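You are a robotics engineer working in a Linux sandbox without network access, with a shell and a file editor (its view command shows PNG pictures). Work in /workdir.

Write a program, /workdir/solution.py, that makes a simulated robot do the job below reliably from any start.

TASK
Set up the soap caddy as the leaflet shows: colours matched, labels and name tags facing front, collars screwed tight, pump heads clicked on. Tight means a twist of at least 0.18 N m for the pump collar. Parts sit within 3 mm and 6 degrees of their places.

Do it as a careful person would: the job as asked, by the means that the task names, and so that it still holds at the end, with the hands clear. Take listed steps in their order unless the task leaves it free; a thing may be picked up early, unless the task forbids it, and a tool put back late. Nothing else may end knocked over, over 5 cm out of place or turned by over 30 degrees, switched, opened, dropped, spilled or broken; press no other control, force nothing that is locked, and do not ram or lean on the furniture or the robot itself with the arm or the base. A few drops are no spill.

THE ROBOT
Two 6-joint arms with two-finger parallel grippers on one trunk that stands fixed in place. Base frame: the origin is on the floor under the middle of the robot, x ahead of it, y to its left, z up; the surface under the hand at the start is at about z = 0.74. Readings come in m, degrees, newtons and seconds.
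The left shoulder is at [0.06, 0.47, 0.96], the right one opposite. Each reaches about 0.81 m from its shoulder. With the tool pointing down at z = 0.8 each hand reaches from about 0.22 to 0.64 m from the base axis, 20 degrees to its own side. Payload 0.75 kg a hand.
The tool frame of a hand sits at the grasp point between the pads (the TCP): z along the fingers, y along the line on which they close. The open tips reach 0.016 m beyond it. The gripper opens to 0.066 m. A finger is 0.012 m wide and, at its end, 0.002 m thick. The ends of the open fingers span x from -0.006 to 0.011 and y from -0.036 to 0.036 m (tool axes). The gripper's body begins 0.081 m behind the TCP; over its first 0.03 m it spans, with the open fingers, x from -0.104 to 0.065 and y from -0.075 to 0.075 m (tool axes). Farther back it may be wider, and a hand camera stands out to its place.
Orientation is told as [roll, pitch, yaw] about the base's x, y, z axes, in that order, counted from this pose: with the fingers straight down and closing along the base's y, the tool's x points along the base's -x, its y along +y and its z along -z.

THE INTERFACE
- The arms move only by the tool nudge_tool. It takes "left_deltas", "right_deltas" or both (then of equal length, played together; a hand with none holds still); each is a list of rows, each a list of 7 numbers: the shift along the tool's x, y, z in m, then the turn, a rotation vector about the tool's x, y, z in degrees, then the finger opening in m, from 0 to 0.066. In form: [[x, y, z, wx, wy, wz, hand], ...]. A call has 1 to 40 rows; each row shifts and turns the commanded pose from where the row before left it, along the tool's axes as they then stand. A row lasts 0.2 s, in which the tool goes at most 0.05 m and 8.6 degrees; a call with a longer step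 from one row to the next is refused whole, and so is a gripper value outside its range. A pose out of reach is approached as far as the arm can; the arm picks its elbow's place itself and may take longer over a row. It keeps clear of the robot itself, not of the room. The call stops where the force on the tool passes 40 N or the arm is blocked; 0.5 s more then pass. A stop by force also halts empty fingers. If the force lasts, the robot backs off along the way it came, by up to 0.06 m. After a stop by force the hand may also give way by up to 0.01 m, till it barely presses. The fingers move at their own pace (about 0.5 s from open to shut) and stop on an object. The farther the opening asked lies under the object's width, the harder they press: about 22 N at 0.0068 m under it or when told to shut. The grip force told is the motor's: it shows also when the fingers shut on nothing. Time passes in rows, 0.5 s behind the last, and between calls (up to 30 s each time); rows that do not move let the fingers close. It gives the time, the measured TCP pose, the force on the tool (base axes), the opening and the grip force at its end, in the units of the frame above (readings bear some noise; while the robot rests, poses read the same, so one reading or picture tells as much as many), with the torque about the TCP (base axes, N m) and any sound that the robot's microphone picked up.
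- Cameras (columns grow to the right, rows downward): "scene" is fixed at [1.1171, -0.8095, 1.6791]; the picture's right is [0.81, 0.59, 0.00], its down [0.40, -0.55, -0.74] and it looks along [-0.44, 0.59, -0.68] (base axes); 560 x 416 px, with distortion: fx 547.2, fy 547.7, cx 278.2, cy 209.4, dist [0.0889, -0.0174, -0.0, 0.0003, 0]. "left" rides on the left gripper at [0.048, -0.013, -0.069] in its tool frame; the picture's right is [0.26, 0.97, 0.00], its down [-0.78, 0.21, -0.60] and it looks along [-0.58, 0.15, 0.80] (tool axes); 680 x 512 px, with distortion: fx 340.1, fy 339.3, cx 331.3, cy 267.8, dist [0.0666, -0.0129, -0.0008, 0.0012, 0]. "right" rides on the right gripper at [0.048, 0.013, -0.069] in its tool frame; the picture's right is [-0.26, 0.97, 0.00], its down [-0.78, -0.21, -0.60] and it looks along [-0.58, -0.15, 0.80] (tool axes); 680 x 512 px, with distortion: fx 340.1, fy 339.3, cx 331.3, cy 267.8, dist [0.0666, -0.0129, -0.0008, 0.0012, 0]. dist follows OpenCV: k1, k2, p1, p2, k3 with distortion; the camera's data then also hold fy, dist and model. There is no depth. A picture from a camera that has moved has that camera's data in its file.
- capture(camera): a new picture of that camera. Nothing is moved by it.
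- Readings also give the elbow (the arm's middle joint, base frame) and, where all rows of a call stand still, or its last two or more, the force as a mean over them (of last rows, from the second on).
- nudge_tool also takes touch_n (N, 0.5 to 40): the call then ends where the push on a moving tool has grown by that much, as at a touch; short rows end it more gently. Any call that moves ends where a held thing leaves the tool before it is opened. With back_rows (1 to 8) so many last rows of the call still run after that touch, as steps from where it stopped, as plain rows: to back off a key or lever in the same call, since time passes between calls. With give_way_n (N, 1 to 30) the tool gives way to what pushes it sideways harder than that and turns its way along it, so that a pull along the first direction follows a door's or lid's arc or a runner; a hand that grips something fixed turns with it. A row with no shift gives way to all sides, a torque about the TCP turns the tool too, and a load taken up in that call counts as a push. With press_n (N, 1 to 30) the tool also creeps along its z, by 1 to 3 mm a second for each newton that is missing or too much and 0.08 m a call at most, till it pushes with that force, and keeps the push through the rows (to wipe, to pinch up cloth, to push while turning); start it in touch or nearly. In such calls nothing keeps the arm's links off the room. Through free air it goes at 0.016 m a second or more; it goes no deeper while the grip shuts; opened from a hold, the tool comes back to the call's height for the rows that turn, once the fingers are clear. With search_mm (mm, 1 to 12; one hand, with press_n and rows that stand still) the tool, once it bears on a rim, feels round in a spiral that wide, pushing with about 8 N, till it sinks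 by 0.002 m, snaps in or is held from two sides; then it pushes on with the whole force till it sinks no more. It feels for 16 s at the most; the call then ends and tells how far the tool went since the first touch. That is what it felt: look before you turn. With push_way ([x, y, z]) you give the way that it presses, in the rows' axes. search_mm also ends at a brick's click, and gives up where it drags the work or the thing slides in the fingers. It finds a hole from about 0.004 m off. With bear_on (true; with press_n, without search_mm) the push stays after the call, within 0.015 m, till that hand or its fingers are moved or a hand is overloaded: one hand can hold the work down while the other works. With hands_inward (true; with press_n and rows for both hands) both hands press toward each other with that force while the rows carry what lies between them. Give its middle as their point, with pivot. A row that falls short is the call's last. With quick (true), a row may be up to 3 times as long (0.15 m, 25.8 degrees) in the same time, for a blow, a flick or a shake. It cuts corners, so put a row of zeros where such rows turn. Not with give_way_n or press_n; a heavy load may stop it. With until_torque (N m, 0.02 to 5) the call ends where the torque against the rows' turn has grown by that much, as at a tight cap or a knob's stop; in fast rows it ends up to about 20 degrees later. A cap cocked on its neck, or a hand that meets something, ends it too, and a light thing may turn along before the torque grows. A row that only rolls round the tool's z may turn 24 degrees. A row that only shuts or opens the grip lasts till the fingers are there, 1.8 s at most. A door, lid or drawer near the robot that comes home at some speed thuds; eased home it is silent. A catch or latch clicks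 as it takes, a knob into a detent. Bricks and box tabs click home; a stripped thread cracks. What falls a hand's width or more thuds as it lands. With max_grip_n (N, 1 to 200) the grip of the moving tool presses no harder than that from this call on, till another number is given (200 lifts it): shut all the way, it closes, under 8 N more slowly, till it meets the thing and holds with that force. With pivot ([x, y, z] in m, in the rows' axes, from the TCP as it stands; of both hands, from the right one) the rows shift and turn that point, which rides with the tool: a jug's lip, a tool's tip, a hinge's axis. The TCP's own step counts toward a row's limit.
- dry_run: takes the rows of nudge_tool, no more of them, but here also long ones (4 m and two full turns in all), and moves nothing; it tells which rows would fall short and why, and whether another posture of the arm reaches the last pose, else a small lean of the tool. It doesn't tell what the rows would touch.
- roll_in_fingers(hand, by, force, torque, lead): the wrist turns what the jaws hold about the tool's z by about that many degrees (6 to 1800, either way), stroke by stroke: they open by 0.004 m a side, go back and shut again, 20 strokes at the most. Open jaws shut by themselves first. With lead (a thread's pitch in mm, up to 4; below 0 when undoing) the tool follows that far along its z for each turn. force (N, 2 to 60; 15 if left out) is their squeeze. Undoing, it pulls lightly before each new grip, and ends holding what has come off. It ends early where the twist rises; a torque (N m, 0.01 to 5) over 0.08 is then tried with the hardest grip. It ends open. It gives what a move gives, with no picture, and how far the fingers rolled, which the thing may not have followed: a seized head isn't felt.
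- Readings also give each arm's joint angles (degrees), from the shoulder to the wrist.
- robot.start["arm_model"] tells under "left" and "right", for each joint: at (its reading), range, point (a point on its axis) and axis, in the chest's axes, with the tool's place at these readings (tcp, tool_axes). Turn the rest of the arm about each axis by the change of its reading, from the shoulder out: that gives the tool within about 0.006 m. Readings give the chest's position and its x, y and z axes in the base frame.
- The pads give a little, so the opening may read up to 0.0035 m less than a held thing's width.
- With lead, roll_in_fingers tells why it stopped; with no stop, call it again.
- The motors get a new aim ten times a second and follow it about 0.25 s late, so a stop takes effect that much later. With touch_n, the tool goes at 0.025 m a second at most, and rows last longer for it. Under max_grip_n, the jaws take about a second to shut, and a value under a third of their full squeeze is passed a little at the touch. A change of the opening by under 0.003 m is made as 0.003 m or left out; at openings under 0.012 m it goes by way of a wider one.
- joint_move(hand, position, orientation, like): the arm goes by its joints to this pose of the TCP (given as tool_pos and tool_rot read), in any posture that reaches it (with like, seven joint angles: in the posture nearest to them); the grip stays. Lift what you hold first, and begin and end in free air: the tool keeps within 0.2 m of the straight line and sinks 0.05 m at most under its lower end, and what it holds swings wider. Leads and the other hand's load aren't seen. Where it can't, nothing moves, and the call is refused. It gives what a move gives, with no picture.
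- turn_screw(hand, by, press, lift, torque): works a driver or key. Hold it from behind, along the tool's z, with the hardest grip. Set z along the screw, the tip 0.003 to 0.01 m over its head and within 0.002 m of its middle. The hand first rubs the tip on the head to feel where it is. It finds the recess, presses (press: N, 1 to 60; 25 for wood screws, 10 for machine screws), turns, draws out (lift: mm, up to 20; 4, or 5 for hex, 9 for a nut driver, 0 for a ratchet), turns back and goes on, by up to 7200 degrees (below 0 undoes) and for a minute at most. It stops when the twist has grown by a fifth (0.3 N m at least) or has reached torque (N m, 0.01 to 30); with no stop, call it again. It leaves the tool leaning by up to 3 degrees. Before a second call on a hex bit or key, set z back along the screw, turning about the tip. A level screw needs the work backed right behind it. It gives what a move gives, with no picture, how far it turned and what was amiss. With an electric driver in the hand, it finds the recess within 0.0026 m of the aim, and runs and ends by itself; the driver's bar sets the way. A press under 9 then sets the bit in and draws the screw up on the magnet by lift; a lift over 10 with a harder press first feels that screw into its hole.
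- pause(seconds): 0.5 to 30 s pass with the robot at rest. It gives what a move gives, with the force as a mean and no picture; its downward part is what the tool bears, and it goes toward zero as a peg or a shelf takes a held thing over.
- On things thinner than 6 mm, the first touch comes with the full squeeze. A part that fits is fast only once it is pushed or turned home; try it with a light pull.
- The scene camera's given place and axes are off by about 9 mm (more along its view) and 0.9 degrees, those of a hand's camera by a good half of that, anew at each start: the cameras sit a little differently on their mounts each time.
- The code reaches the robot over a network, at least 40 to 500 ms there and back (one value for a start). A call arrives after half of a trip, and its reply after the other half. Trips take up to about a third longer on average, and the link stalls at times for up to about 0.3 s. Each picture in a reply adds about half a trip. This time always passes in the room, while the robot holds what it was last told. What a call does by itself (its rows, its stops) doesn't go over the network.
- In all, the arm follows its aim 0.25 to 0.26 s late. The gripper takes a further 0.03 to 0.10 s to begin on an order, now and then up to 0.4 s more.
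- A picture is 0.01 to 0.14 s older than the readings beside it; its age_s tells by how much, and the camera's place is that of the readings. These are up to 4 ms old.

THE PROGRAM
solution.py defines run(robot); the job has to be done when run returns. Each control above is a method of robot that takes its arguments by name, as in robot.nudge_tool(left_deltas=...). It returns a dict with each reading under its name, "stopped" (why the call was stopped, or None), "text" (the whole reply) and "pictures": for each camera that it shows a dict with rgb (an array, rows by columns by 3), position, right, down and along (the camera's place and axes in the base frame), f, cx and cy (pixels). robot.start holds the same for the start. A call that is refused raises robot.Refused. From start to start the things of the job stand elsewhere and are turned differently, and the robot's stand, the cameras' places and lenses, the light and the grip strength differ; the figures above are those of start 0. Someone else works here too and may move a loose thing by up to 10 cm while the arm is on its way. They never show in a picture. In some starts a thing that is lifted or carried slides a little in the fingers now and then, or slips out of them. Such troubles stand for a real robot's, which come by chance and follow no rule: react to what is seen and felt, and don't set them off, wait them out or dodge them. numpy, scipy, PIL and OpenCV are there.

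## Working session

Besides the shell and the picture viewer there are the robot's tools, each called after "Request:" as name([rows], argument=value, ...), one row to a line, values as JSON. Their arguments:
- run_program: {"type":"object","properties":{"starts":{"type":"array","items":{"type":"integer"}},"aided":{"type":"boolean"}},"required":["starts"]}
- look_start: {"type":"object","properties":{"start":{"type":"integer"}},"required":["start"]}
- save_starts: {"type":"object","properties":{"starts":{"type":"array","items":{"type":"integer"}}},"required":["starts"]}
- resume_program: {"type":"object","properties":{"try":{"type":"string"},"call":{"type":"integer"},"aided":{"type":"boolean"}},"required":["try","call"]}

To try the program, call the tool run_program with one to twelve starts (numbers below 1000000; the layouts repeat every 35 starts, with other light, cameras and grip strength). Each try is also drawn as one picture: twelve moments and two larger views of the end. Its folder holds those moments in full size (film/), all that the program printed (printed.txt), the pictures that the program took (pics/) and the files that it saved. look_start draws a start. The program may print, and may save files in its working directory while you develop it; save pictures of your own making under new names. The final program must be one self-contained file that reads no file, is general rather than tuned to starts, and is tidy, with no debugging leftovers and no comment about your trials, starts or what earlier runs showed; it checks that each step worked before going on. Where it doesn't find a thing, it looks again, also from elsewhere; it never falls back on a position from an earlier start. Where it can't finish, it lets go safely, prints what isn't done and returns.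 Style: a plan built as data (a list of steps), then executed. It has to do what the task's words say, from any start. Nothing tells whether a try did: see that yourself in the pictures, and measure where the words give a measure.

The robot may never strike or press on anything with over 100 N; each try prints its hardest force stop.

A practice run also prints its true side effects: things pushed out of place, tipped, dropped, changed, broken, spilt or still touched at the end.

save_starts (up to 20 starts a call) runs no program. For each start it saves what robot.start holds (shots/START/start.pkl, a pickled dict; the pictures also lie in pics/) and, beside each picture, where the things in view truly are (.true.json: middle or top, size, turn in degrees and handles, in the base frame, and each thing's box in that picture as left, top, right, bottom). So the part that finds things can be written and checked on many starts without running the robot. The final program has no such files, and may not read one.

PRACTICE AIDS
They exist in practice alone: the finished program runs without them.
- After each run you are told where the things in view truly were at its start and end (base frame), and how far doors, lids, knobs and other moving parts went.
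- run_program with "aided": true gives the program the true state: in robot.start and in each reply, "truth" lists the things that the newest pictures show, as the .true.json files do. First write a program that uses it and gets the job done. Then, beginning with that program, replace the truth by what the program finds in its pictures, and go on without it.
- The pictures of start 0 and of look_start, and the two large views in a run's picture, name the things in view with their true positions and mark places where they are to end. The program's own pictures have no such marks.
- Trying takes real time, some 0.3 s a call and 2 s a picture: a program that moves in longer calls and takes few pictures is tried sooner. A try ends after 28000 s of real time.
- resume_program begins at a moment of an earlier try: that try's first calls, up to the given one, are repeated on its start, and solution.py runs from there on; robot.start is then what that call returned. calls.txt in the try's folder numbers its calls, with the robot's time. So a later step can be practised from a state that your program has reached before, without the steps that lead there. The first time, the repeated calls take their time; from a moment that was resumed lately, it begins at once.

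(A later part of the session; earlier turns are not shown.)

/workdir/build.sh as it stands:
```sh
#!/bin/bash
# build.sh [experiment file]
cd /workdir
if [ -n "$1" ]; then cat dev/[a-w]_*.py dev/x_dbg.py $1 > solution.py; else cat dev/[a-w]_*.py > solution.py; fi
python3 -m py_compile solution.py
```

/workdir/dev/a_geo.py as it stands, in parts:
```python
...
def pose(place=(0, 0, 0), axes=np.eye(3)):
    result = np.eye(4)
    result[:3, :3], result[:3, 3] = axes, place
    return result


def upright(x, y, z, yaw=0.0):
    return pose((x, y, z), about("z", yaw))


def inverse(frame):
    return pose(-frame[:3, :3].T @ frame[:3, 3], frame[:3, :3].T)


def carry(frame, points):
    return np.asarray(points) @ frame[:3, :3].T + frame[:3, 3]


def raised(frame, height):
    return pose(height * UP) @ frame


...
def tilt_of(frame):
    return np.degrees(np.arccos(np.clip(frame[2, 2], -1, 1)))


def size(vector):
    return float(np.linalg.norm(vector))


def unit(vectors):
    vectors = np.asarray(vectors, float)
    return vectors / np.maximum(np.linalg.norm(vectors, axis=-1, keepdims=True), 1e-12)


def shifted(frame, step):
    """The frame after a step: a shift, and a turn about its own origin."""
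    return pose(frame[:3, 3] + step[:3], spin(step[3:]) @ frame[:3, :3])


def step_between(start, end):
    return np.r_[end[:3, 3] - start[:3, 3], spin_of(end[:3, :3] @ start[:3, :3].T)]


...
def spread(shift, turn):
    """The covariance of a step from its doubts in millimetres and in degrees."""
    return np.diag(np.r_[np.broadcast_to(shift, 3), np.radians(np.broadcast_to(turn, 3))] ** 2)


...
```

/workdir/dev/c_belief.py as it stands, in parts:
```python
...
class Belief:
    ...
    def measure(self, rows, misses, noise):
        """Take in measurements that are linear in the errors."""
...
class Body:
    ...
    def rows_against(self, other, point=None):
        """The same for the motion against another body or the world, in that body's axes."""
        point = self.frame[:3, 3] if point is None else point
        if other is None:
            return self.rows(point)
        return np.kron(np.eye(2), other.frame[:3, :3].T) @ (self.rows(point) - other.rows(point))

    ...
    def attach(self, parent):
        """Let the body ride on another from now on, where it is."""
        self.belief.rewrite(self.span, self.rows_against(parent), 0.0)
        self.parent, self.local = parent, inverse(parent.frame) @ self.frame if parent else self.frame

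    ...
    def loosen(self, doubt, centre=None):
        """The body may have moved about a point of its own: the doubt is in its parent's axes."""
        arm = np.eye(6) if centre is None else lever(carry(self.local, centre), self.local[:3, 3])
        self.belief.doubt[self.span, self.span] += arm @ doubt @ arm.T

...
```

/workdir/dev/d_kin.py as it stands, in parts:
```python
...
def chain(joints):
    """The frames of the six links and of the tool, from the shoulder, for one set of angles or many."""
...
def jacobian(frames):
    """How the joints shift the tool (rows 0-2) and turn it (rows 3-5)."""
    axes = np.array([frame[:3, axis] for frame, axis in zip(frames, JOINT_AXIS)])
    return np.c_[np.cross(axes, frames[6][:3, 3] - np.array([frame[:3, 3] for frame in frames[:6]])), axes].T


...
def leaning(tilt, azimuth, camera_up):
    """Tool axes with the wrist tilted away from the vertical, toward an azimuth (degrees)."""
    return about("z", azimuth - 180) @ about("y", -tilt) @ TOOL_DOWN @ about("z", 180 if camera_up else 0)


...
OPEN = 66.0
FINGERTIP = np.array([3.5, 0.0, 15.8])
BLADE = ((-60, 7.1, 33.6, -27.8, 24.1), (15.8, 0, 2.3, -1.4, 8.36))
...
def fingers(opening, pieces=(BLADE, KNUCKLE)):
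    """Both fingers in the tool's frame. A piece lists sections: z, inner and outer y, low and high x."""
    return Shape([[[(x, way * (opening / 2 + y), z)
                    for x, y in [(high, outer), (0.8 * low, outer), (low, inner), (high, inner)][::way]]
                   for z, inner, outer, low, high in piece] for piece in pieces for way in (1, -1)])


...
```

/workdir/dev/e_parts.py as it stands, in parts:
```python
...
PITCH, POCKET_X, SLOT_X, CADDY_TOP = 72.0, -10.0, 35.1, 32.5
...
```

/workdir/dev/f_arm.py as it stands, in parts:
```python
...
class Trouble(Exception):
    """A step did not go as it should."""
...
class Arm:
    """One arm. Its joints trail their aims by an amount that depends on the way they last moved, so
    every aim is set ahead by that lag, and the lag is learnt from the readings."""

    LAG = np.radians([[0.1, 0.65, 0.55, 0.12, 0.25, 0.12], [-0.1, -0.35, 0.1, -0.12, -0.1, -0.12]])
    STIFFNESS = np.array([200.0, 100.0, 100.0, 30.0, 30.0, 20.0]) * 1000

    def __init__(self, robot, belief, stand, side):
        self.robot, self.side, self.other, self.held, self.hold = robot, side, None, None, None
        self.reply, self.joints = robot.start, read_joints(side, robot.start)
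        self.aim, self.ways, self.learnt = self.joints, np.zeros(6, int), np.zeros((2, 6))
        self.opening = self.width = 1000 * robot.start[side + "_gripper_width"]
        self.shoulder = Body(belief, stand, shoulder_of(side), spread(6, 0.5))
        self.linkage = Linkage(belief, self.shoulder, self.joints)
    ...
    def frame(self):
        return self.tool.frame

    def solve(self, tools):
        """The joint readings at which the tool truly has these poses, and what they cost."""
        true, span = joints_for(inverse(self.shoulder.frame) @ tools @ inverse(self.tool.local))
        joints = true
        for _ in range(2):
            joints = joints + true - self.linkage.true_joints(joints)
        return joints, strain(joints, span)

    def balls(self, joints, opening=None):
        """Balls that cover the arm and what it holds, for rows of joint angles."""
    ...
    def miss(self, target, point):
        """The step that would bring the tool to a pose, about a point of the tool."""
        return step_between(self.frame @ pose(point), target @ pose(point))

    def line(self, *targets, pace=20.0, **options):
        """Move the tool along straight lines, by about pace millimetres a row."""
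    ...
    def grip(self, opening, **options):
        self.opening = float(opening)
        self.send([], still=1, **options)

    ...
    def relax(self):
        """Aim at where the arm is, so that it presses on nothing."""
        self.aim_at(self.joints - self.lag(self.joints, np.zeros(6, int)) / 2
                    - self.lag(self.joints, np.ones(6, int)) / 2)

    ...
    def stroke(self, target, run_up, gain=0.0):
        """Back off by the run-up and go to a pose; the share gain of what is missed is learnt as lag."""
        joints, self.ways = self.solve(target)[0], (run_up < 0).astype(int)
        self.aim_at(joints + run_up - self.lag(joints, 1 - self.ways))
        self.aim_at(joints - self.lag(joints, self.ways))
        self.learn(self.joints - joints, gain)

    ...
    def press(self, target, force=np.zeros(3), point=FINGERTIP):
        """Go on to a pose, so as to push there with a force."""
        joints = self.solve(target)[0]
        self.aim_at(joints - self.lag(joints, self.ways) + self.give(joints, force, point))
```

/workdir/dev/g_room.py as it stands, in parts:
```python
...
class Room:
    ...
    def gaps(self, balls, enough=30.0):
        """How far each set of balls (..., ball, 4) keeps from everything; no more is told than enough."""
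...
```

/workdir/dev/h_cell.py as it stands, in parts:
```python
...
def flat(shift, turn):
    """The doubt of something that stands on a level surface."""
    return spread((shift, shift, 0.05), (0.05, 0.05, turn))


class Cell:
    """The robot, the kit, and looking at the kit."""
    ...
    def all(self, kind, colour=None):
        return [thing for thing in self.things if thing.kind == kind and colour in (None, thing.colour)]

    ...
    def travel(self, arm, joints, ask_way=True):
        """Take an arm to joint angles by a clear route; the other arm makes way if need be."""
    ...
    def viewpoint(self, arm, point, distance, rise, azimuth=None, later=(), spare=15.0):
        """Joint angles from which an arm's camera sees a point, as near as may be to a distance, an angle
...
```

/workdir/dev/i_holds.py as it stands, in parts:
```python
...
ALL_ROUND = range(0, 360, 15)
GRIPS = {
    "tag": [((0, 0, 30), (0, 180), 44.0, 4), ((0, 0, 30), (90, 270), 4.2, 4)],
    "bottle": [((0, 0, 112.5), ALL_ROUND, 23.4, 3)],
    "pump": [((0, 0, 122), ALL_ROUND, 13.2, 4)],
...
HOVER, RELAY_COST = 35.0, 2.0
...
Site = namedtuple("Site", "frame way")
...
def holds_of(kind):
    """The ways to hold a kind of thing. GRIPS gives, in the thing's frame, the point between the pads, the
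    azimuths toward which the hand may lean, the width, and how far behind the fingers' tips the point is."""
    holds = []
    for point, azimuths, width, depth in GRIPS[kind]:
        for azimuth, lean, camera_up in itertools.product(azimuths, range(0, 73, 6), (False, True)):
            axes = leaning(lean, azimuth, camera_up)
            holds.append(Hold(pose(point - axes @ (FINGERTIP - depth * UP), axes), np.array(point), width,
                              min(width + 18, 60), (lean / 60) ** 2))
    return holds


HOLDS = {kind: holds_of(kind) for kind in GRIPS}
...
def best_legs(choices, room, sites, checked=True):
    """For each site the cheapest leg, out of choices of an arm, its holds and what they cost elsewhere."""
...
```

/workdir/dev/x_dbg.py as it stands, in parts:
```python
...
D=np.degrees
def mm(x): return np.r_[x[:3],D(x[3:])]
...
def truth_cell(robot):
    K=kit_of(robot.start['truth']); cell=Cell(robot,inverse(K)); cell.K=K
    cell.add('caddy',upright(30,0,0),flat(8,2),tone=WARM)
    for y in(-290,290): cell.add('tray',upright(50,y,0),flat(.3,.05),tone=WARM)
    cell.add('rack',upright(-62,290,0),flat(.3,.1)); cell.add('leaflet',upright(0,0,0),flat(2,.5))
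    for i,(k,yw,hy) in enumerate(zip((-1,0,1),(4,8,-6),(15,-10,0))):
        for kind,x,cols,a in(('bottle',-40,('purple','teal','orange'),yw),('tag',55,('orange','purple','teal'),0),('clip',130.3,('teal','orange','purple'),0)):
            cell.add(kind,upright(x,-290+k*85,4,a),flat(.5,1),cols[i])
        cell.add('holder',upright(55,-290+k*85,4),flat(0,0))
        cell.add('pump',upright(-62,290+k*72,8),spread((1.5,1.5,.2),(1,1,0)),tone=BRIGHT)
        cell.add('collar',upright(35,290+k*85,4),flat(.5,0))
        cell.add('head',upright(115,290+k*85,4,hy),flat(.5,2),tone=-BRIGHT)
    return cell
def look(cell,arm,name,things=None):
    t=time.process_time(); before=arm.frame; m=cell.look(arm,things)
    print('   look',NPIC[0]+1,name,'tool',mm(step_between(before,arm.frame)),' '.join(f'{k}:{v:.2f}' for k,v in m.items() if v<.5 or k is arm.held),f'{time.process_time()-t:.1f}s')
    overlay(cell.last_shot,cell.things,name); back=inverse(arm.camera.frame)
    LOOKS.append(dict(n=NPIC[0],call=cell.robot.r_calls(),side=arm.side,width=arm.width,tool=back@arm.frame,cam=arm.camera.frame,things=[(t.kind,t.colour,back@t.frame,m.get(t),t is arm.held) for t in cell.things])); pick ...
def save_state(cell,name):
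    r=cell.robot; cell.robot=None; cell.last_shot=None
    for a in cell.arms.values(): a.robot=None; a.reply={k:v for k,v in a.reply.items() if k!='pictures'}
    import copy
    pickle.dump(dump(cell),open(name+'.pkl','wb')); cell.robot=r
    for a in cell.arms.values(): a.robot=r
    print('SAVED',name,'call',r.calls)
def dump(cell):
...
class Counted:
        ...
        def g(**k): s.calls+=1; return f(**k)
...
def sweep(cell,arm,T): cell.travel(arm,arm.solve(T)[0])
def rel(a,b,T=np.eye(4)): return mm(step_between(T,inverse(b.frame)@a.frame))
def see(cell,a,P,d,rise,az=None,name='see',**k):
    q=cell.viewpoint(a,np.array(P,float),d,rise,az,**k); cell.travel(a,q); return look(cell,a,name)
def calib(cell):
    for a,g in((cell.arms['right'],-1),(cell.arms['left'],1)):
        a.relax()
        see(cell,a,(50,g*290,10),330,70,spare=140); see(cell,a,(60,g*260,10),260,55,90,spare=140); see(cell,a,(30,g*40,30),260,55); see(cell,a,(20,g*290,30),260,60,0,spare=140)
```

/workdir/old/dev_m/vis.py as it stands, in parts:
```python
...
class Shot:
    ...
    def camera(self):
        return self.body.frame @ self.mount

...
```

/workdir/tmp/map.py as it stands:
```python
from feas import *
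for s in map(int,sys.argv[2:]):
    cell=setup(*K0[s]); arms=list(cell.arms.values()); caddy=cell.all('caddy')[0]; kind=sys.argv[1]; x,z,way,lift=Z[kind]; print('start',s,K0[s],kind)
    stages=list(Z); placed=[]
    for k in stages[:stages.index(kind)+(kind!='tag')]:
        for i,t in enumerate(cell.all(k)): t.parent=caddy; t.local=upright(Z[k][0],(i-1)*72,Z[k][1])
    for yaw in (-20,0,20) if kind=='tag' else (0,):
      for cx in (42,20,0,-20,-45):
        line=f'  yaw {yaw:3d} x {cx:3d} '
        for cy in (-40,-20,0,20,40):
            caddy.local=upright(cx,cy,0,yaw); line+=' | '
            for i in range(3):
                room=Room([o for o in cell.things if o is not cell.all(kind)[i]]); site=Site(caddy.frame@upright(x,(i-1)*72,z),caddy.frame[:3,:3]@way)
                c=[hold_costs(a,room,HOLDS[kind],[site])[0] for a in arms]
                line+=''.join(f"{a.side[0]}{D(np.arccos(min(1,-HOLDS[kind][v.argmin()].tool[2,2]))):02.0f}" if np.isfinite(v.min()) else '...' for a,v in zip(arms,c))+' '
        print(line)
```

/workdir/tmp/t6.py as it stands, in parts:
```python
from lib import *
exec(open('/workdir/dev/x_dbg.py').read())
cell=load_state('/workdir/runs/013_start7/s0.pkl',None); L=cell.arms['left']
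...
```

```bash
cd /workdir/tmp; (python3 map.py clip 31 17 30 > f1.txt; python3 map.py head 31 17 >> f1.txt) & (python3 map.py collar 31 17 > f2.txt;  python3 map.py bottle 31 17 >> f2.txt); wait; cat f1.txt f2.txt
```

```text
start 31 (0.572, 0.027) clip
  yaw   0 x  42  | r36... r54... ...l42  | r42... r48l48 ...l42  | r48... ...l48 ...l36  | r48... ...l48 ...l36  | r48... ...l42 ...l30 
  yaw   0 x  20  | r36... r48l48 ...l36  | r36... r48l48 ...l36  | r42... ...l42 ...l30  | r42... ...l42 ...l30  | r48l48 ...l36 ...l24 
  yaw   0 x   0  | r30... r42l48 ...l36  | r30... r48l42 ...l30  | r36... r48l42 ...l30  | r42l48 ...l36 ...l24  | r42l48 ...l30 ...l24 
  yaw   0 x -20  | r24... r36l42 ...l30  | r30... r42l42 ...l24  | r30l48 r48l36 ...l24  | r36l48 r48l30 ...l18  | r42l42 ...l30 ...l18 
  yaw   0 x -45  | r18... r30l36 r42l24  | r24... r36l36 ...l24  | r24l48 r42l30 ...l18  | r30l42 r48l24 ...l18  | r36l36 ...l24 ...l12 
start 17 (0.517, -0.078) clip
  yaw   0 x  42  | r12... r24... r30l48  | r12... r24... r36l48  | r18... r30... r42l42  | r18... r30l54 r42l42  | r24... r36l48 r48l36 
  yaw   0 x  20  | r06... r18... r30l48  | r12... r18... r30l42  | r12... r24l48 r36l36  | r18... r24l48 r42l36  | r18... r30l42 r42l30 
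  yaw   0 x   0  | r00... r12... r24l42  | r06... r18... r30l36  | r06... r18l48 r30l36  | r12... r24l42 r36l30  | r12... r24l42 r42l24 
  yaw   0 x -20  | r00... r12... r18l42  | r00... r12l48 r24l36  | r06... r18l48 r30l30  | r06... r18l42 r30l30  | r12... r24l36 r36l24 
  yaw   0 x -45  | r00... r06... r18l36  | r00... r06l48 r18l30  | r00... r12l42 r24l24  | r00... r12l36 r30l24  | r06... r18l36 r30l18 
start 30 (0.517, 0.146) clip
  yaw   0 x  42  | r48l36 ...l24 ...l12  | r54l30 ...l18 ...l12  | r54l30 ...l18 ...l06  | r60l24 ...l18 ...l06  | ...l24 ...l12 ...l06 
  yaw   0 x  20  | r42l30 ...l18 ...l06  | r48l24 ...l18 ...l06  | r54l24 ...l12 ...l06  | r60l18 ...l12 ...l00  | ...l18 ...l06 ...l00 
  yaw   0 x   0  | r42l24 ...l18 ...l06  | r42l24 ...l12 ...l00  | r48l18 ...l06 ...l00  | r54l18 ...l06 ...l00  | ...l12 ...l00 ...l00 
  yaw   0 x -20  | r36l24 r48l12 ...l00  | r42l18 ...l06 ...l00  | r48l18 ...l06 ...l00  | r48l12 ...l00 ...l00  | ...l12 ...l00 ...l00 
  yaw   0 x -45  | r30l18 r42l06 ...l00  | r36l12 ...l00 ...l00  | r42l12 ...l00 ...l00  | r48l06 ...l00 ...l00  | ...l06 ...l00 ...l00 
start 31 (0.572, 0.027) head
  yaw   0 x  42  | r36... r48l54 ...l42  | r36... r48l48 ...l36  | r42... r54l42 ...l30  | r42l54 ...l42 ...l30  | r48l48 ...l36 ...l30 
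  yaw   0 x  20  | r30... r42l48 r48l36  | r36... r48l42 ...l30  | r36l54 r48l42 ...l30  | r42l48 r54l36 ...l24  | r42l48 ...l36 ...l24 
  yaw   0 x   0  | r24... r36l42 r54l30  | r30l48 r42l42 ...l30  | r30l48 r48l36 ...l24  | r36l48 r48l30 ...l24  | r42l42 r48l30 ...l18 
  yaw   0 x -20  | r24l48 r36l42 r48l24  | r24l48 r36l36 r48l24  | r30l48 r42l30 ...l18  | r30l42 r48l30 ...l18  | r36l36 r48l24 ...l12 
  yaw   0 x -45  | r18l48 r30l36 r42l24  | r24l42 r36l30 r48l18  | r24l42 r36l30 r48l12  | r30l36 r42l24 ...l12  | r30l36 r48l18 ...l12 
start 17 (0.517, -0.078) head
  yaw   0 x  42  | r06... r18... r30l48  | r12... r24... r36l42  | r12... r24l54 r36l42  | r18... r30l48 r42l36  | r18... r30l48 r42l30 
  yaw   0 x  20  | r06... r12... r24l42  | r06... r18l54 r30l36  | r12... r18l48 r30l36  | r12... r24l48 r36l30  | r18... r30l42 r42l30 
  yaw   0 x   0  | r00... r12l48 r24l42  | r00... r12l48 r24l36  | r06... r18l48 r30l30  | r06... r18l42 r30l30  | r12l48 r24l36 r36l24 
  yaw   0 x -20  | r00... r06l48 r18l36  | r00... r12l48 r24l30  | r00... r12l42 r24l30  | r06l48 r18l36 r30l24  | r06l48 r18l36 r36l18 
  yaw   0 x -45  | r00... r00l48 r12l30  | r00... r06l42 r18l30  | r00... r06l36 r24l24  | r00l48 r12l36 r24l18  | r00l48 r18l30 r30l18 
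start 31 (0.572, 0.027) collar
  yaw   0 x  42  | r36... r48l48 ...l36  | r36... r48l48 ...l36  | r42... ...l42 ...l30  | r42... ...l42 ...l30  | r48l48 ...l36 ...l24 
  yaw   0 x  20  | r30... r42l48 ...l36  | r36... r48l42 ...l30  | r36... r48l42 ...l30  | r42l48 ...l36 ...l24  | r42l48 ...l30 ...l24 
  yaw   0 x   0  | r24... r36l42 r54l30  | r30... r42l42 ...l24  | r30l54 r48l36 ...l24  | r36l48 r54l30 ...l18  | r42l42 r54l30 ...l18 
  yaw   0 x -20  | r24... r36l42 r54l24  | r24l54 r36l36 r54l24  | r30l54 r42l30 ...l18  | r30l42 r48l30 ...l18  | r36l36 r54l24 ...l12 
  yaw   0 x -45  | r18... r30l36 r48l24  | r18l48 r30l30 r54l18  | r24l42 r36l24 ...l12  | r30l36 r42l24 ...l12  | r30l30 r48l18 ...l06 
start 17 (0.517, -0.078) collar
  yaw   0 x  42  | r06... r18... r30l48  | r12... r18... r30l42  | r12... r24l54 r36l36  | r18... r30l48 r42l36  | r18... r30l48 r42l30 
  yaw   0 x  20  | r00... r12... r24l42  | r06... r18l54 r30l36  | r06... r18l54 r30l36  | r12... r24l48 r36l30  | r12... r24l42 r42l30 
  yaw   0 x   0  | r00... r12l54 r24l36  | r00... r12l54 r24l36  | r06... r18l48 r30l30  | r06... r18l42 r30l30  | r12l54 r24l36 r36l24 
  yaw   0 x -20  | r00... r06l54 r18l36  | r00... r06l48 r24l30  | r00... r12l42 r24l30  | r06l54 r18l36 r30l24  | r06l54 r18l36 r36l18 
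  yaw   0 x -45  | r00... r00l48 r12l30  | r00... r06l42 r18l30  | r00l54 r06l36 r24l24  | r00l54 r12l36 r24l18  | r00l48 r18l30 r30l18 
start 31 (0.572, 0.027) bottle
  yaw   0 x  42  | r36... r48l48 ...l36  | r36... r48l48 ...l36  | r42... r54l42 ...l30  | r42l54 r54l42 ...l30  | r48l48 ...l36 ...l24 
  yaw   0 x  20  | r30... r42l48 r54l36  | r30... r42l42 ...l30  | r36l54 r48l36 ...l24  | r42l48 r54l36 ...l24  | r42l42 r54l30 ...l24 
  yaw   0 x   0  | r24... r36l42 r48l30  | r30... r42l36 ...l24  | r30l48 r42l36 ...l24  | r36l42 r48l30 ...l18  | r36l42 r54l30 ...l18 
  yaw   0 x -20  | r18... r36l36 r48l24  | r24l48 r36l36 r54l24  | r30l42 r42l30 ...l18  | r30l42 r42l30 ...l18  | r36l36 r48l24 ...l12 
  yaw   0 x -45  | r18... r30l36 r42l18  | r18l42 r30l30 r48l18  | r24l42 r36l24 ...l12  | r24l36 r42l24 ...l12  | r30l30 r42l18 ...l06 
start 17 (0.517, -0.078) bottle
  yaw   0 x  42  | r06... r18... r30l48  | r12... r18l54 r30l42  | r12... r24l54 r36l36  | r18... r24l48 r42l36  | r18l54 r30l42 r42l30 
  yaw   0 x  20  | r00... r12l54 r24l42  | r06... r18l54 r30l36  | r06... r18l48 r30l36  | r12l54 r24l42 r36l30  | r12l54 r24l42 r42l24 
  yaw   0 x   0  | r00... r06l54 r24l36  | r00... r12l48 r24l36  | r06... r18l42 r30l30  | r06l54 r18l42 r30l24  | r12l48 r24l36 r36l24 
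  yaw   0 x -20  | r00... r06l48 r18l36  | r00... r06l48 r24l30  | r00... r12l42 r24l24  | r00l54 r18l36 r30l24  | r06l48 r18l36 r30l18 
  yaw   0 x -45  | r00... r00l48 r12l30  | r00... r00l42 r18l24  | r00l54 r06l36 r18l24  | r00l48 r12l36 r24l18  | r00l42 r12l30 r30l18 
```

```bash
cd /workdir; python3 - <<'EOF'
p='dev/i_holds.py'; s=open(p).read()
s=s.replace('''GRIPS = {
''','''GRIPS = {
    "caddy": [((POCKET_X, y, CADDY_TOP - 12), ALL_ROUND, 0.0, 0) for y in (-PITCH, 0, PITCH)],
''')
s=s.replace("min(width + 18, 60), (lean / 60) ** 2))","min(width + 18, 60) if width else 0, (lean / 60) ** 2))")
open(p,'w').write(s)
EOF
cat > dev/k_hands.py <<'EOF'


# ---------------------------------------------------------------------- taking things and putting them

def sliding(shift, turn):
    """The doubt, in the tool's axes, of a thing that may have slid between the pads."""
    return spread((shift, 0.1 * shift, shift), (0.25 * turn, turn, 0.4 * turn))


class Hands(Cell):
    """What the arms do with any kind of thing."""

    def sighted(self, arm, thing):
        if self.look(arm).get(thing, 0) < 0.5:
            raise Trouble(f"the {thing} is not where it was")

    def take(self, thing, leg, way):
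        """Grip a thing and draw it out along a way."""
        arm, hold = leg.arm, leg.hold
        arm.opening = hold.opening
        self.travel(arm, arm.solve(raised(thing.frame @ hold.tool, HOVER))[0])
        self.sighted(arm, thing)
        arm.line(raised(thing.frame @ hold.tool, 12))
        self.sighted(arm, thing)
        for _ in range(3):
            arm.line(thing.frame @ hold.tool, pace=6)
            if size(arm.miss(thing.frame @ hold.tool, FINGERTIP)[:3]) < 1.2:
                break
        self.look(arm)
        thing.attach(arm.tool)
        arm.grip(0)
        arm.held, arm.hold = thing, hold
        if abs(arm.width + 1 - hold.width) > 2.5:
            raise Trouble(f"the fingers did not get a proper hold of the {thing}")
        self.centre_in_fingers(arm)
        start = arm.frame
        arm.line(pose(min(1, 12 / size(way)) * way) @ start, pace=6, free=False)
        arm.line(pose(way) @ start, pace=15, free=False)
        self.see_held(arm)

    def centre_in_fingers(self, arm):
        """Shut fingers have the thing midway between them, and square to their pads."""
        thing, point = arm.held, carry(arm.held.local, arm.hold.point)
        aslant = np.degrees(thing.local[1, 2])
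        thing.loosen(spread((0.5, 0.5 + abs(point[1]), 0.5), (1 + abs(aslant), 1, 3)), arm.hold.point)
        rows = thing.rows_against(arm.tool, carry(thing.frame, arm.hold.point))
        self.belief.measure(np.array([rows[1], np.cross(thing.local[:3, 2], (0, 1, 0)) @ rows[3:]]),
                            -np.array([point[1], thing.local[1, 2]]), np.diag([0.2, 0.01]) ** 2)

    def see_held(self, arm):
        """Measure anew how a thing sits in the fingers, where it may have slid."""
        for shift, turn in ((0.7, 1.0), (4, 8)):
            arm.held.loosen(sliding(shift, turn), arm.hold.point)
            if self.look(arm).get(arm.held, 0) > 0.6:
                return
        raise Trouble(f"the {arm.held} cannot be made out in the fingers")

    def let_go(self, arm, parent, doubt):
        """Take the load off, open the fingers and lift them clear."""
        thing = arm.held
        arm.relax()
        thing.attach(parent)
        thing.loosen(doubt)
        arm.held = None
        arm.grip(arm.hold.opening)
        arm.line(raised(arm.frame, HOVER), pace=10)

    def watch(self, worker, point, later):
        """Bring the other arm's camera to look at a point from across the worker's own line of sight."""
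        sight = worker.camera.local[:3, 2] @ (worker.shoulder.frame @ chain(later[0])[6])[:3, :3].T
        joints = self.viewpoint(worker.other, point, 190, 20, np.degrees(np.arctan2(sight[1], sight[0])) + 90,
                                later, spare=45)
        worker.other.opening = OPEN
        self.travel(worker.other, joints)

    def rehearse(self, arm, target, point, way):
        """Make the stroke to a pose till it ends there. Returns its run-up."""
        run_up = arm.run_up(target, point, way)
        for attempt in range(4):
            arm.stroke(target, run_up, 0.6 if attempt else 1.0)
            if attempt and size(np.cross(arm.miss(target, point)[:3], way)) < 0.5:
                break
        return run_up

    def drag(self, caddy, target):
        """Slide the caddy toward a pose with shut fingers in one of its pockets."""
        wanted = step_between(caddy.frame, target)[[0, 1, 5]] * [1, 1, 100]
        room, pulls = self.room(without=[caddy]), []
        for y in (-PITCH, 0, PITCH):
            x, y2, _ = caddy.frame[:3, :3] @ (POCKET_X, y, 0)
            moves = np.array([[1, 0, -y2 / 100], [0, 1, x / 100]])
            effect = np.linalg.pinv(moves)
            pull = np.linalg.lstsq(effect, wanted, rcond=None)[0]
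            holds = [hold for hold in HOLDS["caddy"] if hold.point[1] == y and tilt_of(hold.tool) > 137]
            site = Site(caddy.frame, np.r_[pull + 20 * unit(pull), 0])
            leg = best_legs([(arm, holds, 0) for arm in self.arms.values()], room, [site])[0]
            pulls.append((size(wanted - effect @ pull) + 3 * leg.cost, leg, pull, effect @ pull))
        cost, (arm, hold, _, _), pull, (x, y, turn) = min(pulls, key=lambda option: option[0])
        if arm is None:
            raise Trouble("the caddy is out of reach")
        arm.opening = 0.0
        self.travel(arm, arm.solve(raised(caddy.frame @ hold.tool, HOVER))[0])
        self.sighted(arm, caddy)
        start = caddy.frame @ hold.tool
        blades = carry(hold.tool, fingers(0, [BLADE]).solids[0].reshape(-1, 3))
        blades = np.vstack([carry(hold.tool, np.linspace(*solid[::-1], 60).reshape(-1, 3))
                            for solid in fingers(0, [BLADE]).solids])
        inside = (blades[blades[:, 2] < CADDY_TOP] - hold.point)[:, :2]
        ways = np.sign(pull @ caddy.frame[:2, :2]) * (np.abs(pull @ caddy.frame[:2, :2]) > 4)
        slack = caddy.frame[:2, :2] @ (ways * (25.4 - (inside * ways).max(0)))
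        end = pose(np.r_[pull + slack, 0]) @ start
        arm.line(start, pace=10)
        arm.line(end, pace=5, free=False)
        arm.line(pose(arm.miss(end, FINGERTIP)[:3]) @ end, pace=5, free=False)
        back = pose(np.r_[-0.6 * slack, 0]) @ arm.frame
        arm.line(back, raised(back, HOVER), pace=10)
        caddy.local = shifted(caddy.local, np.array([x, y, 0, 0, 0, turn / 100]))
        caddy.loosen(flat(2 + 0.1 * size(pull), 1 + 0.06 * size(pull)))
EOF
python3 - <<'EOF'
p='/workdir/dev/x_dbg.py'; s=open(p).read()
s=s.replace("cell=Cell(robot,inverse(K))","cell=Hands(robot,inverse(K))")
s=s.replace("def look(cell,arm,name,things=None):\n    t=time.process_time(); before=arm.frame; m=cell.look(arm,things)","_look=Cell.look\ndef look(cell,arm,name=None,things=None):\n    name=name or sys._getframe(1).f_code.co_name\n    t=time.process_time(); before=arm.frame; m=_look(cell,arm,things)")
s=s.replace("def save_state(","Cell.look=lambda cell,arm,things=None: look(cell,arm,sys._getframe(1).f_code.co_name,things)\ndef save_state(")
s=s.replace("' '.join(f'{k}:{v:.2f}' for k,v in m.items() if v<.5 or k is arm.held)","arm.side[0],' '.join(f'{k}:{v:.2f}' for k,v in m.items() if v<.5 or k in(arm.held,arm.other.held) or k.kind=='caddy')")
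s=s.replace("pickle.dump(LOOKS,open('looks.pkl','wb'))","pickle.dump(LOOKS[-1],open('looks.pkl','ab'))")
s+='''
def desc(leg,t):
    z=-(t.frame@leg.hold.tool)[:3,2]; return f"{leg.arm.side} lean {D(np.arccos(min(z[2],1))):.0f} az {D(np.arctan2(z[1],z[0]))%360:.0f} {'up' if leg.hold.tool[2,0]>0 else 'down'} w{leg.hold.width} cost {leg.cost:.2f}"
def inhand(a): return rel(a.held,a.tool,inverse(a.hold.tool))
'''
open(p,'w').write(s)
EOF
cat > exp/e16.py <<'EOF'
def run(robot):
    robot=Counted(robot); cell=truth_cell(robot); calib(cell); R=cell.arms['right']; L=cell.arms['left']; caddy=cell.all('caddy')[0]
    print(mm(step_between(np.eye(4),caddy.frame))); target=upright(-40,0,0)
    for i in range(3):
        cell.drag(caddy,target); print('predicted',mm(step_between(target,caddy.frame)))
        see(cell,R,caddy.frame[:3,3]+(0,0,33),240,65); e=mm(step_between(target,caddy.frame)); print('seen',e)
        if size(e[:2])+2*abs(e[5])<8: break
    save_state(cell,'s0')
    R.grip(0); rec=[]
    for T in (pose((150,-115,30),leaning(35,230,0)),pose((70,-100,30),leaning(10,260,0))):
        T=raised(T,-carry(T,FINGERTIP)[2]); q,c=R.solve(raised(T,6)); g=cell.room(R).gaps(R.balls(q[None])); print(c,g)
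        if g[0]<0 or not np.isfinite(c): continue
        sweep(cell,R,raised(T,60));  R.line(raised(T,10)); R.line(raised(T,1))
        for F in ((0,0,0),(0,0,-5),(0,0,-10),(0,0,-15),(4,0,-15),(0,4,-15),(-4,0,-15),(0,-4,-15),(0,0,-15),(0,0,-5)):
            R.press(T,np.array(F,float)); r=R.reply; f=np.array(r['right_ft_force']); m=np.array(r['right_moment'])
            tau=jacobian(chain(R.joints)).T@np.r_[f/1000,m]
            print(F,'tip',carry(R.frame,FINGERTIP)-carry(T,FINGERTIP),'F',f,'dq',D(R.aim-R.joints),'tau',tau); rec.append((R.aim-R.joints,tau))
        R.line(raised(T,60),free=False)
    pickle.dump(rec,open('rec.pkl','wb'))
EOF
sed -i 's/STIFFNESS = np.array(\[200.0, 100.0, 100.0, 30.0, 30.0, 20.0\])/STIFFNESS = np.array([80.0, 220.0, 200.0, 50.0, 50.0, 10.0])/' dev/f_arm.py; ./build.sh exp/e16.py
```

```text
(no output)
```

Request:
run_program(starts=[7], aided=true)

```text
start 7: the program ran to its end; ended at 141 s after 72 calls; force stops 0; side effects: none; picture: runs/024_start7/film.png
truly, at the start (base frame, m): square pump bottle middle [0.429, -0.317, 0.803], turned 98.0 degrees; name tag middle [0.524, -0.232, 0.762], turned 90.0 degrees; dip tube pump middle [0.41, 0.191, 0.819], turned 90.0 degrees; lock clip middle [0.605, -0.403, 0.75], turned 90.0 degrees; square pump bottle middle [0.429, -0.232, 0.803], turned 84.0 degrees; name tag middle [0.523, -0.402, 0.762], turned 90.0 degrees; dip tube pump middle [0.41, 0.263, 0.819], turned 90.0 degrees; lock clip middle [0.606, -0.318, 0.75], turned 90.0 degrees; square pump bottle middle [0.428, -0.402, 0.803], turned 94.0 degrees; name tag middle [0.524, -0.317, 0.762], turned 90.0 degrees; dip tube pump middle [0.411, 0.335, 0.819], turned 90.0 degrees; lock clip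 middle [0.606, -0.233, 0.75], turned 90.0 degrees; pump collar middle [0.507, 0.178, 0.752], turned 90.0 degrees; press-on pump head middle [0.6, 0.181, 0.754], turned 105.0 degrees; pump collar middle [0.507, 0.263, 0.752], turned 90.0 degrees; press-on pump head middle [0.601, 0.26, 0.754], turned 80.0 degrees
truly, at the end (base frame, m): square pump bottle middle [0.429, -0.317, 0.803], turned 98.0 degrees; name tag middle [0.524, -0.232, 0.762], turned 90.0 degrees; dip tube pump middle [0.41, 0.191, 0.819], turned 90.0 degrees; lock clip middle [0.605, -0.403, 0.75], turned 90.0 degrees; square pump bottle middle [0.429, -0.232, 0.803], turned 84.0 degrees; name tag middle [0.523, -0.402, 0.762], turned 90.0 degrees; dip tube pump middle [0.41, 0.263, 0.819], turned 90.0 degrees; lock clip middle [0.606, -0.318, 0.75], turned 90.0 degrees; square pump bottle middle [0.428, -0.402, 0.803], turned 94.0 degrees; name tag middle [0.524, -0.317, 0.762], turned 90.0 degrees; dip tube pump middle [0.411, 0.335, 0.819], turned 90.0 degrees; lock clip middle [0.606, -0.233, 0.75], turned 90.0 degrees; pump collar middle [0.507, 0.178, 0.752], turned 90.0 degrees; press-on pump head middle [0.6, 0.181, 0.754], turned 105.0 degrees; pump collar middle [0.507, 0.263, 0.752], turned 90.0 degrees; press-on pump head middle [0.601, 0.26, 0.754], turned 80.0 degrees
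3 17.8] dq [ 0.25  1.41  1.16 -0.5   0.84  0.17] tau [ -0.8  -12.9   -8.5    0.82  -2.54  -0.03]
(0, 0, -15) tip [1.68 0.23 4.25] F [ 5.5  2.6 21.6] dq [ 0.29  2.3   1.61 -0.97  1.32  0.34] tau [ -0.38 -15.51  -9.95   1.    -2.95  -0.1 ]
(4, 0, -15) tip [1.72 0.46 4.14] F [-1.7  1.8 19.8] dq [-0.67  2.03  1.36 -1.17  0.34  0.3 ] tau [  1.52 -12.86  -7.1    1.11  -1.39   0.  ]
(0, 4, -15) tip [1.7  0.06 4.15] F [ 5.1 -0.8 22.7] dq [ 1.92  2.16  1.5  -0.42  1.17  0.32] tau [ -2.21 -15.92  -9.85   0.81  -3.02  -0.04]
(-4, 0, -15) tip [ 1.51 -0.02  4.33] F [13.7  4.6 22.9] dq [ 1.24  2.53  1.98 -0.54  2.1   0.02] tau [ -1.97 -18.18 -13.12   1.16  -4.69  -0.07]
(0, -4, -15) tip [1.1  0.28 4.02] F [10.4  9.5 20.2] dq [-1.36  2.36  1.97 -1.05  1.   -0.09] tau [  1.95 -16.06 -11.69   1.63  -3.68  -0.06]
(0, 0, -15) tip [1.23 0.07 3.93] F [ 6.5  2.9 19.5] dq [ 0.28  2.24  1.79 -0.64  0.96  0.07] tau [ -0.58 -14.36  -9.51   0.9   -3.    -0.09]
(0, 0, -5) tip [1.37 0.18 3.61] F [ 2.3  0.  12.4] dq [ 0.25  0.48  0.8  -0.13  0.08  0.07] tau [-0.69 -8.45 -5.11  0.44 -1.34 -0.07]
0.059102456505801586 [4.12]
(0, 0, 0) tip [0.69 0.64 0.96] F [-8.6 -5.   5.4] dq [ 0.08 -0.19 -0.38 -0.01 -0.29  0.05] tau [ 0.48 -1.25  1.24  0.15  1.81  0.03]
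(0, 0, -5) tip [0.74 0.53 1.04] F [-6.5 -5.7 14.5] dq [ 0.09  0.48  0.25 -0.11 -0.44 -0.01] tau [-0.53 -6.78 -1.76 -0.04  1.52 -0.  ]
(0, 0, -10) tip [0.63 0.43 1.04] F [-1.8 -1.9 20.2] dq [ 0.11  1.24  0.69 -0.24 -0.43 -0.01] tau [ -0.25 -11.23  -5.1    0.16   0.39  -0.04]
(0, 0, -15) tip [0.67 0.22 1.05] F [-0.4 -0.2 28.4] dq [ 0.11  2.11  0.9  -0.29 -0.19 -0.03] tau [  0.05 -16.33  -8.     0.51   0.03   0.02]
(4, 0, -15) tip [0.91 0.52 0.95] F [-8.  -4.4 29.3] dq [-0.94  1.86  0.71 -0.55 -1.03 -0.24] tau [  0.56 -15.04  -5.66   0.65   1.79   0.09]
(0, 4, -15) tip [0.91 0.23 1.06] F [-6.5 -9.4 28.7] dq [ 1.46  1.99  0.68  0.57 -0.6  -0.14] tau [ -2.28 -14.6   -5.25  -0.49   1.83  -0.03]
(-4, 0, -15) tip [0.62 0.02 1.15] F [ 5.8  1.5 24.7] dq [ 1.12  2.29  1.22  0.11  0.59 -0.02] tau [ -1.19 -15.56  -8.89   0.13  -1.32  -0.05]
(0, -4, -15) tip [0.66 0.43 1.03] F [-0.3  4.1 24.7] dq [-1.27  2.15  1.27 -1.1   0.17 -0.14] tau [  2.01 -14.82  -7.8    1.23  -0.55   0.07]
(0, 0, -15) tip [0.86 0.32 1.04] F [-5.4 -4.3 25. ] dq [ 0.08  2.02  1.09 -0.19 -0.31 -0.17] tau [ -0.19 -13.3   -5.38   0.33   1.07  -0.04]
(0, 0, -5) tip [0.84 0.52 0.85] F [-5.4 -4.  15.6] dq [ 0.06  0.46  0.26  0.01 -0.41 -0.15] tau [-0.05 -7.87 -2.71  0.1   1.08 -0.05]
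```

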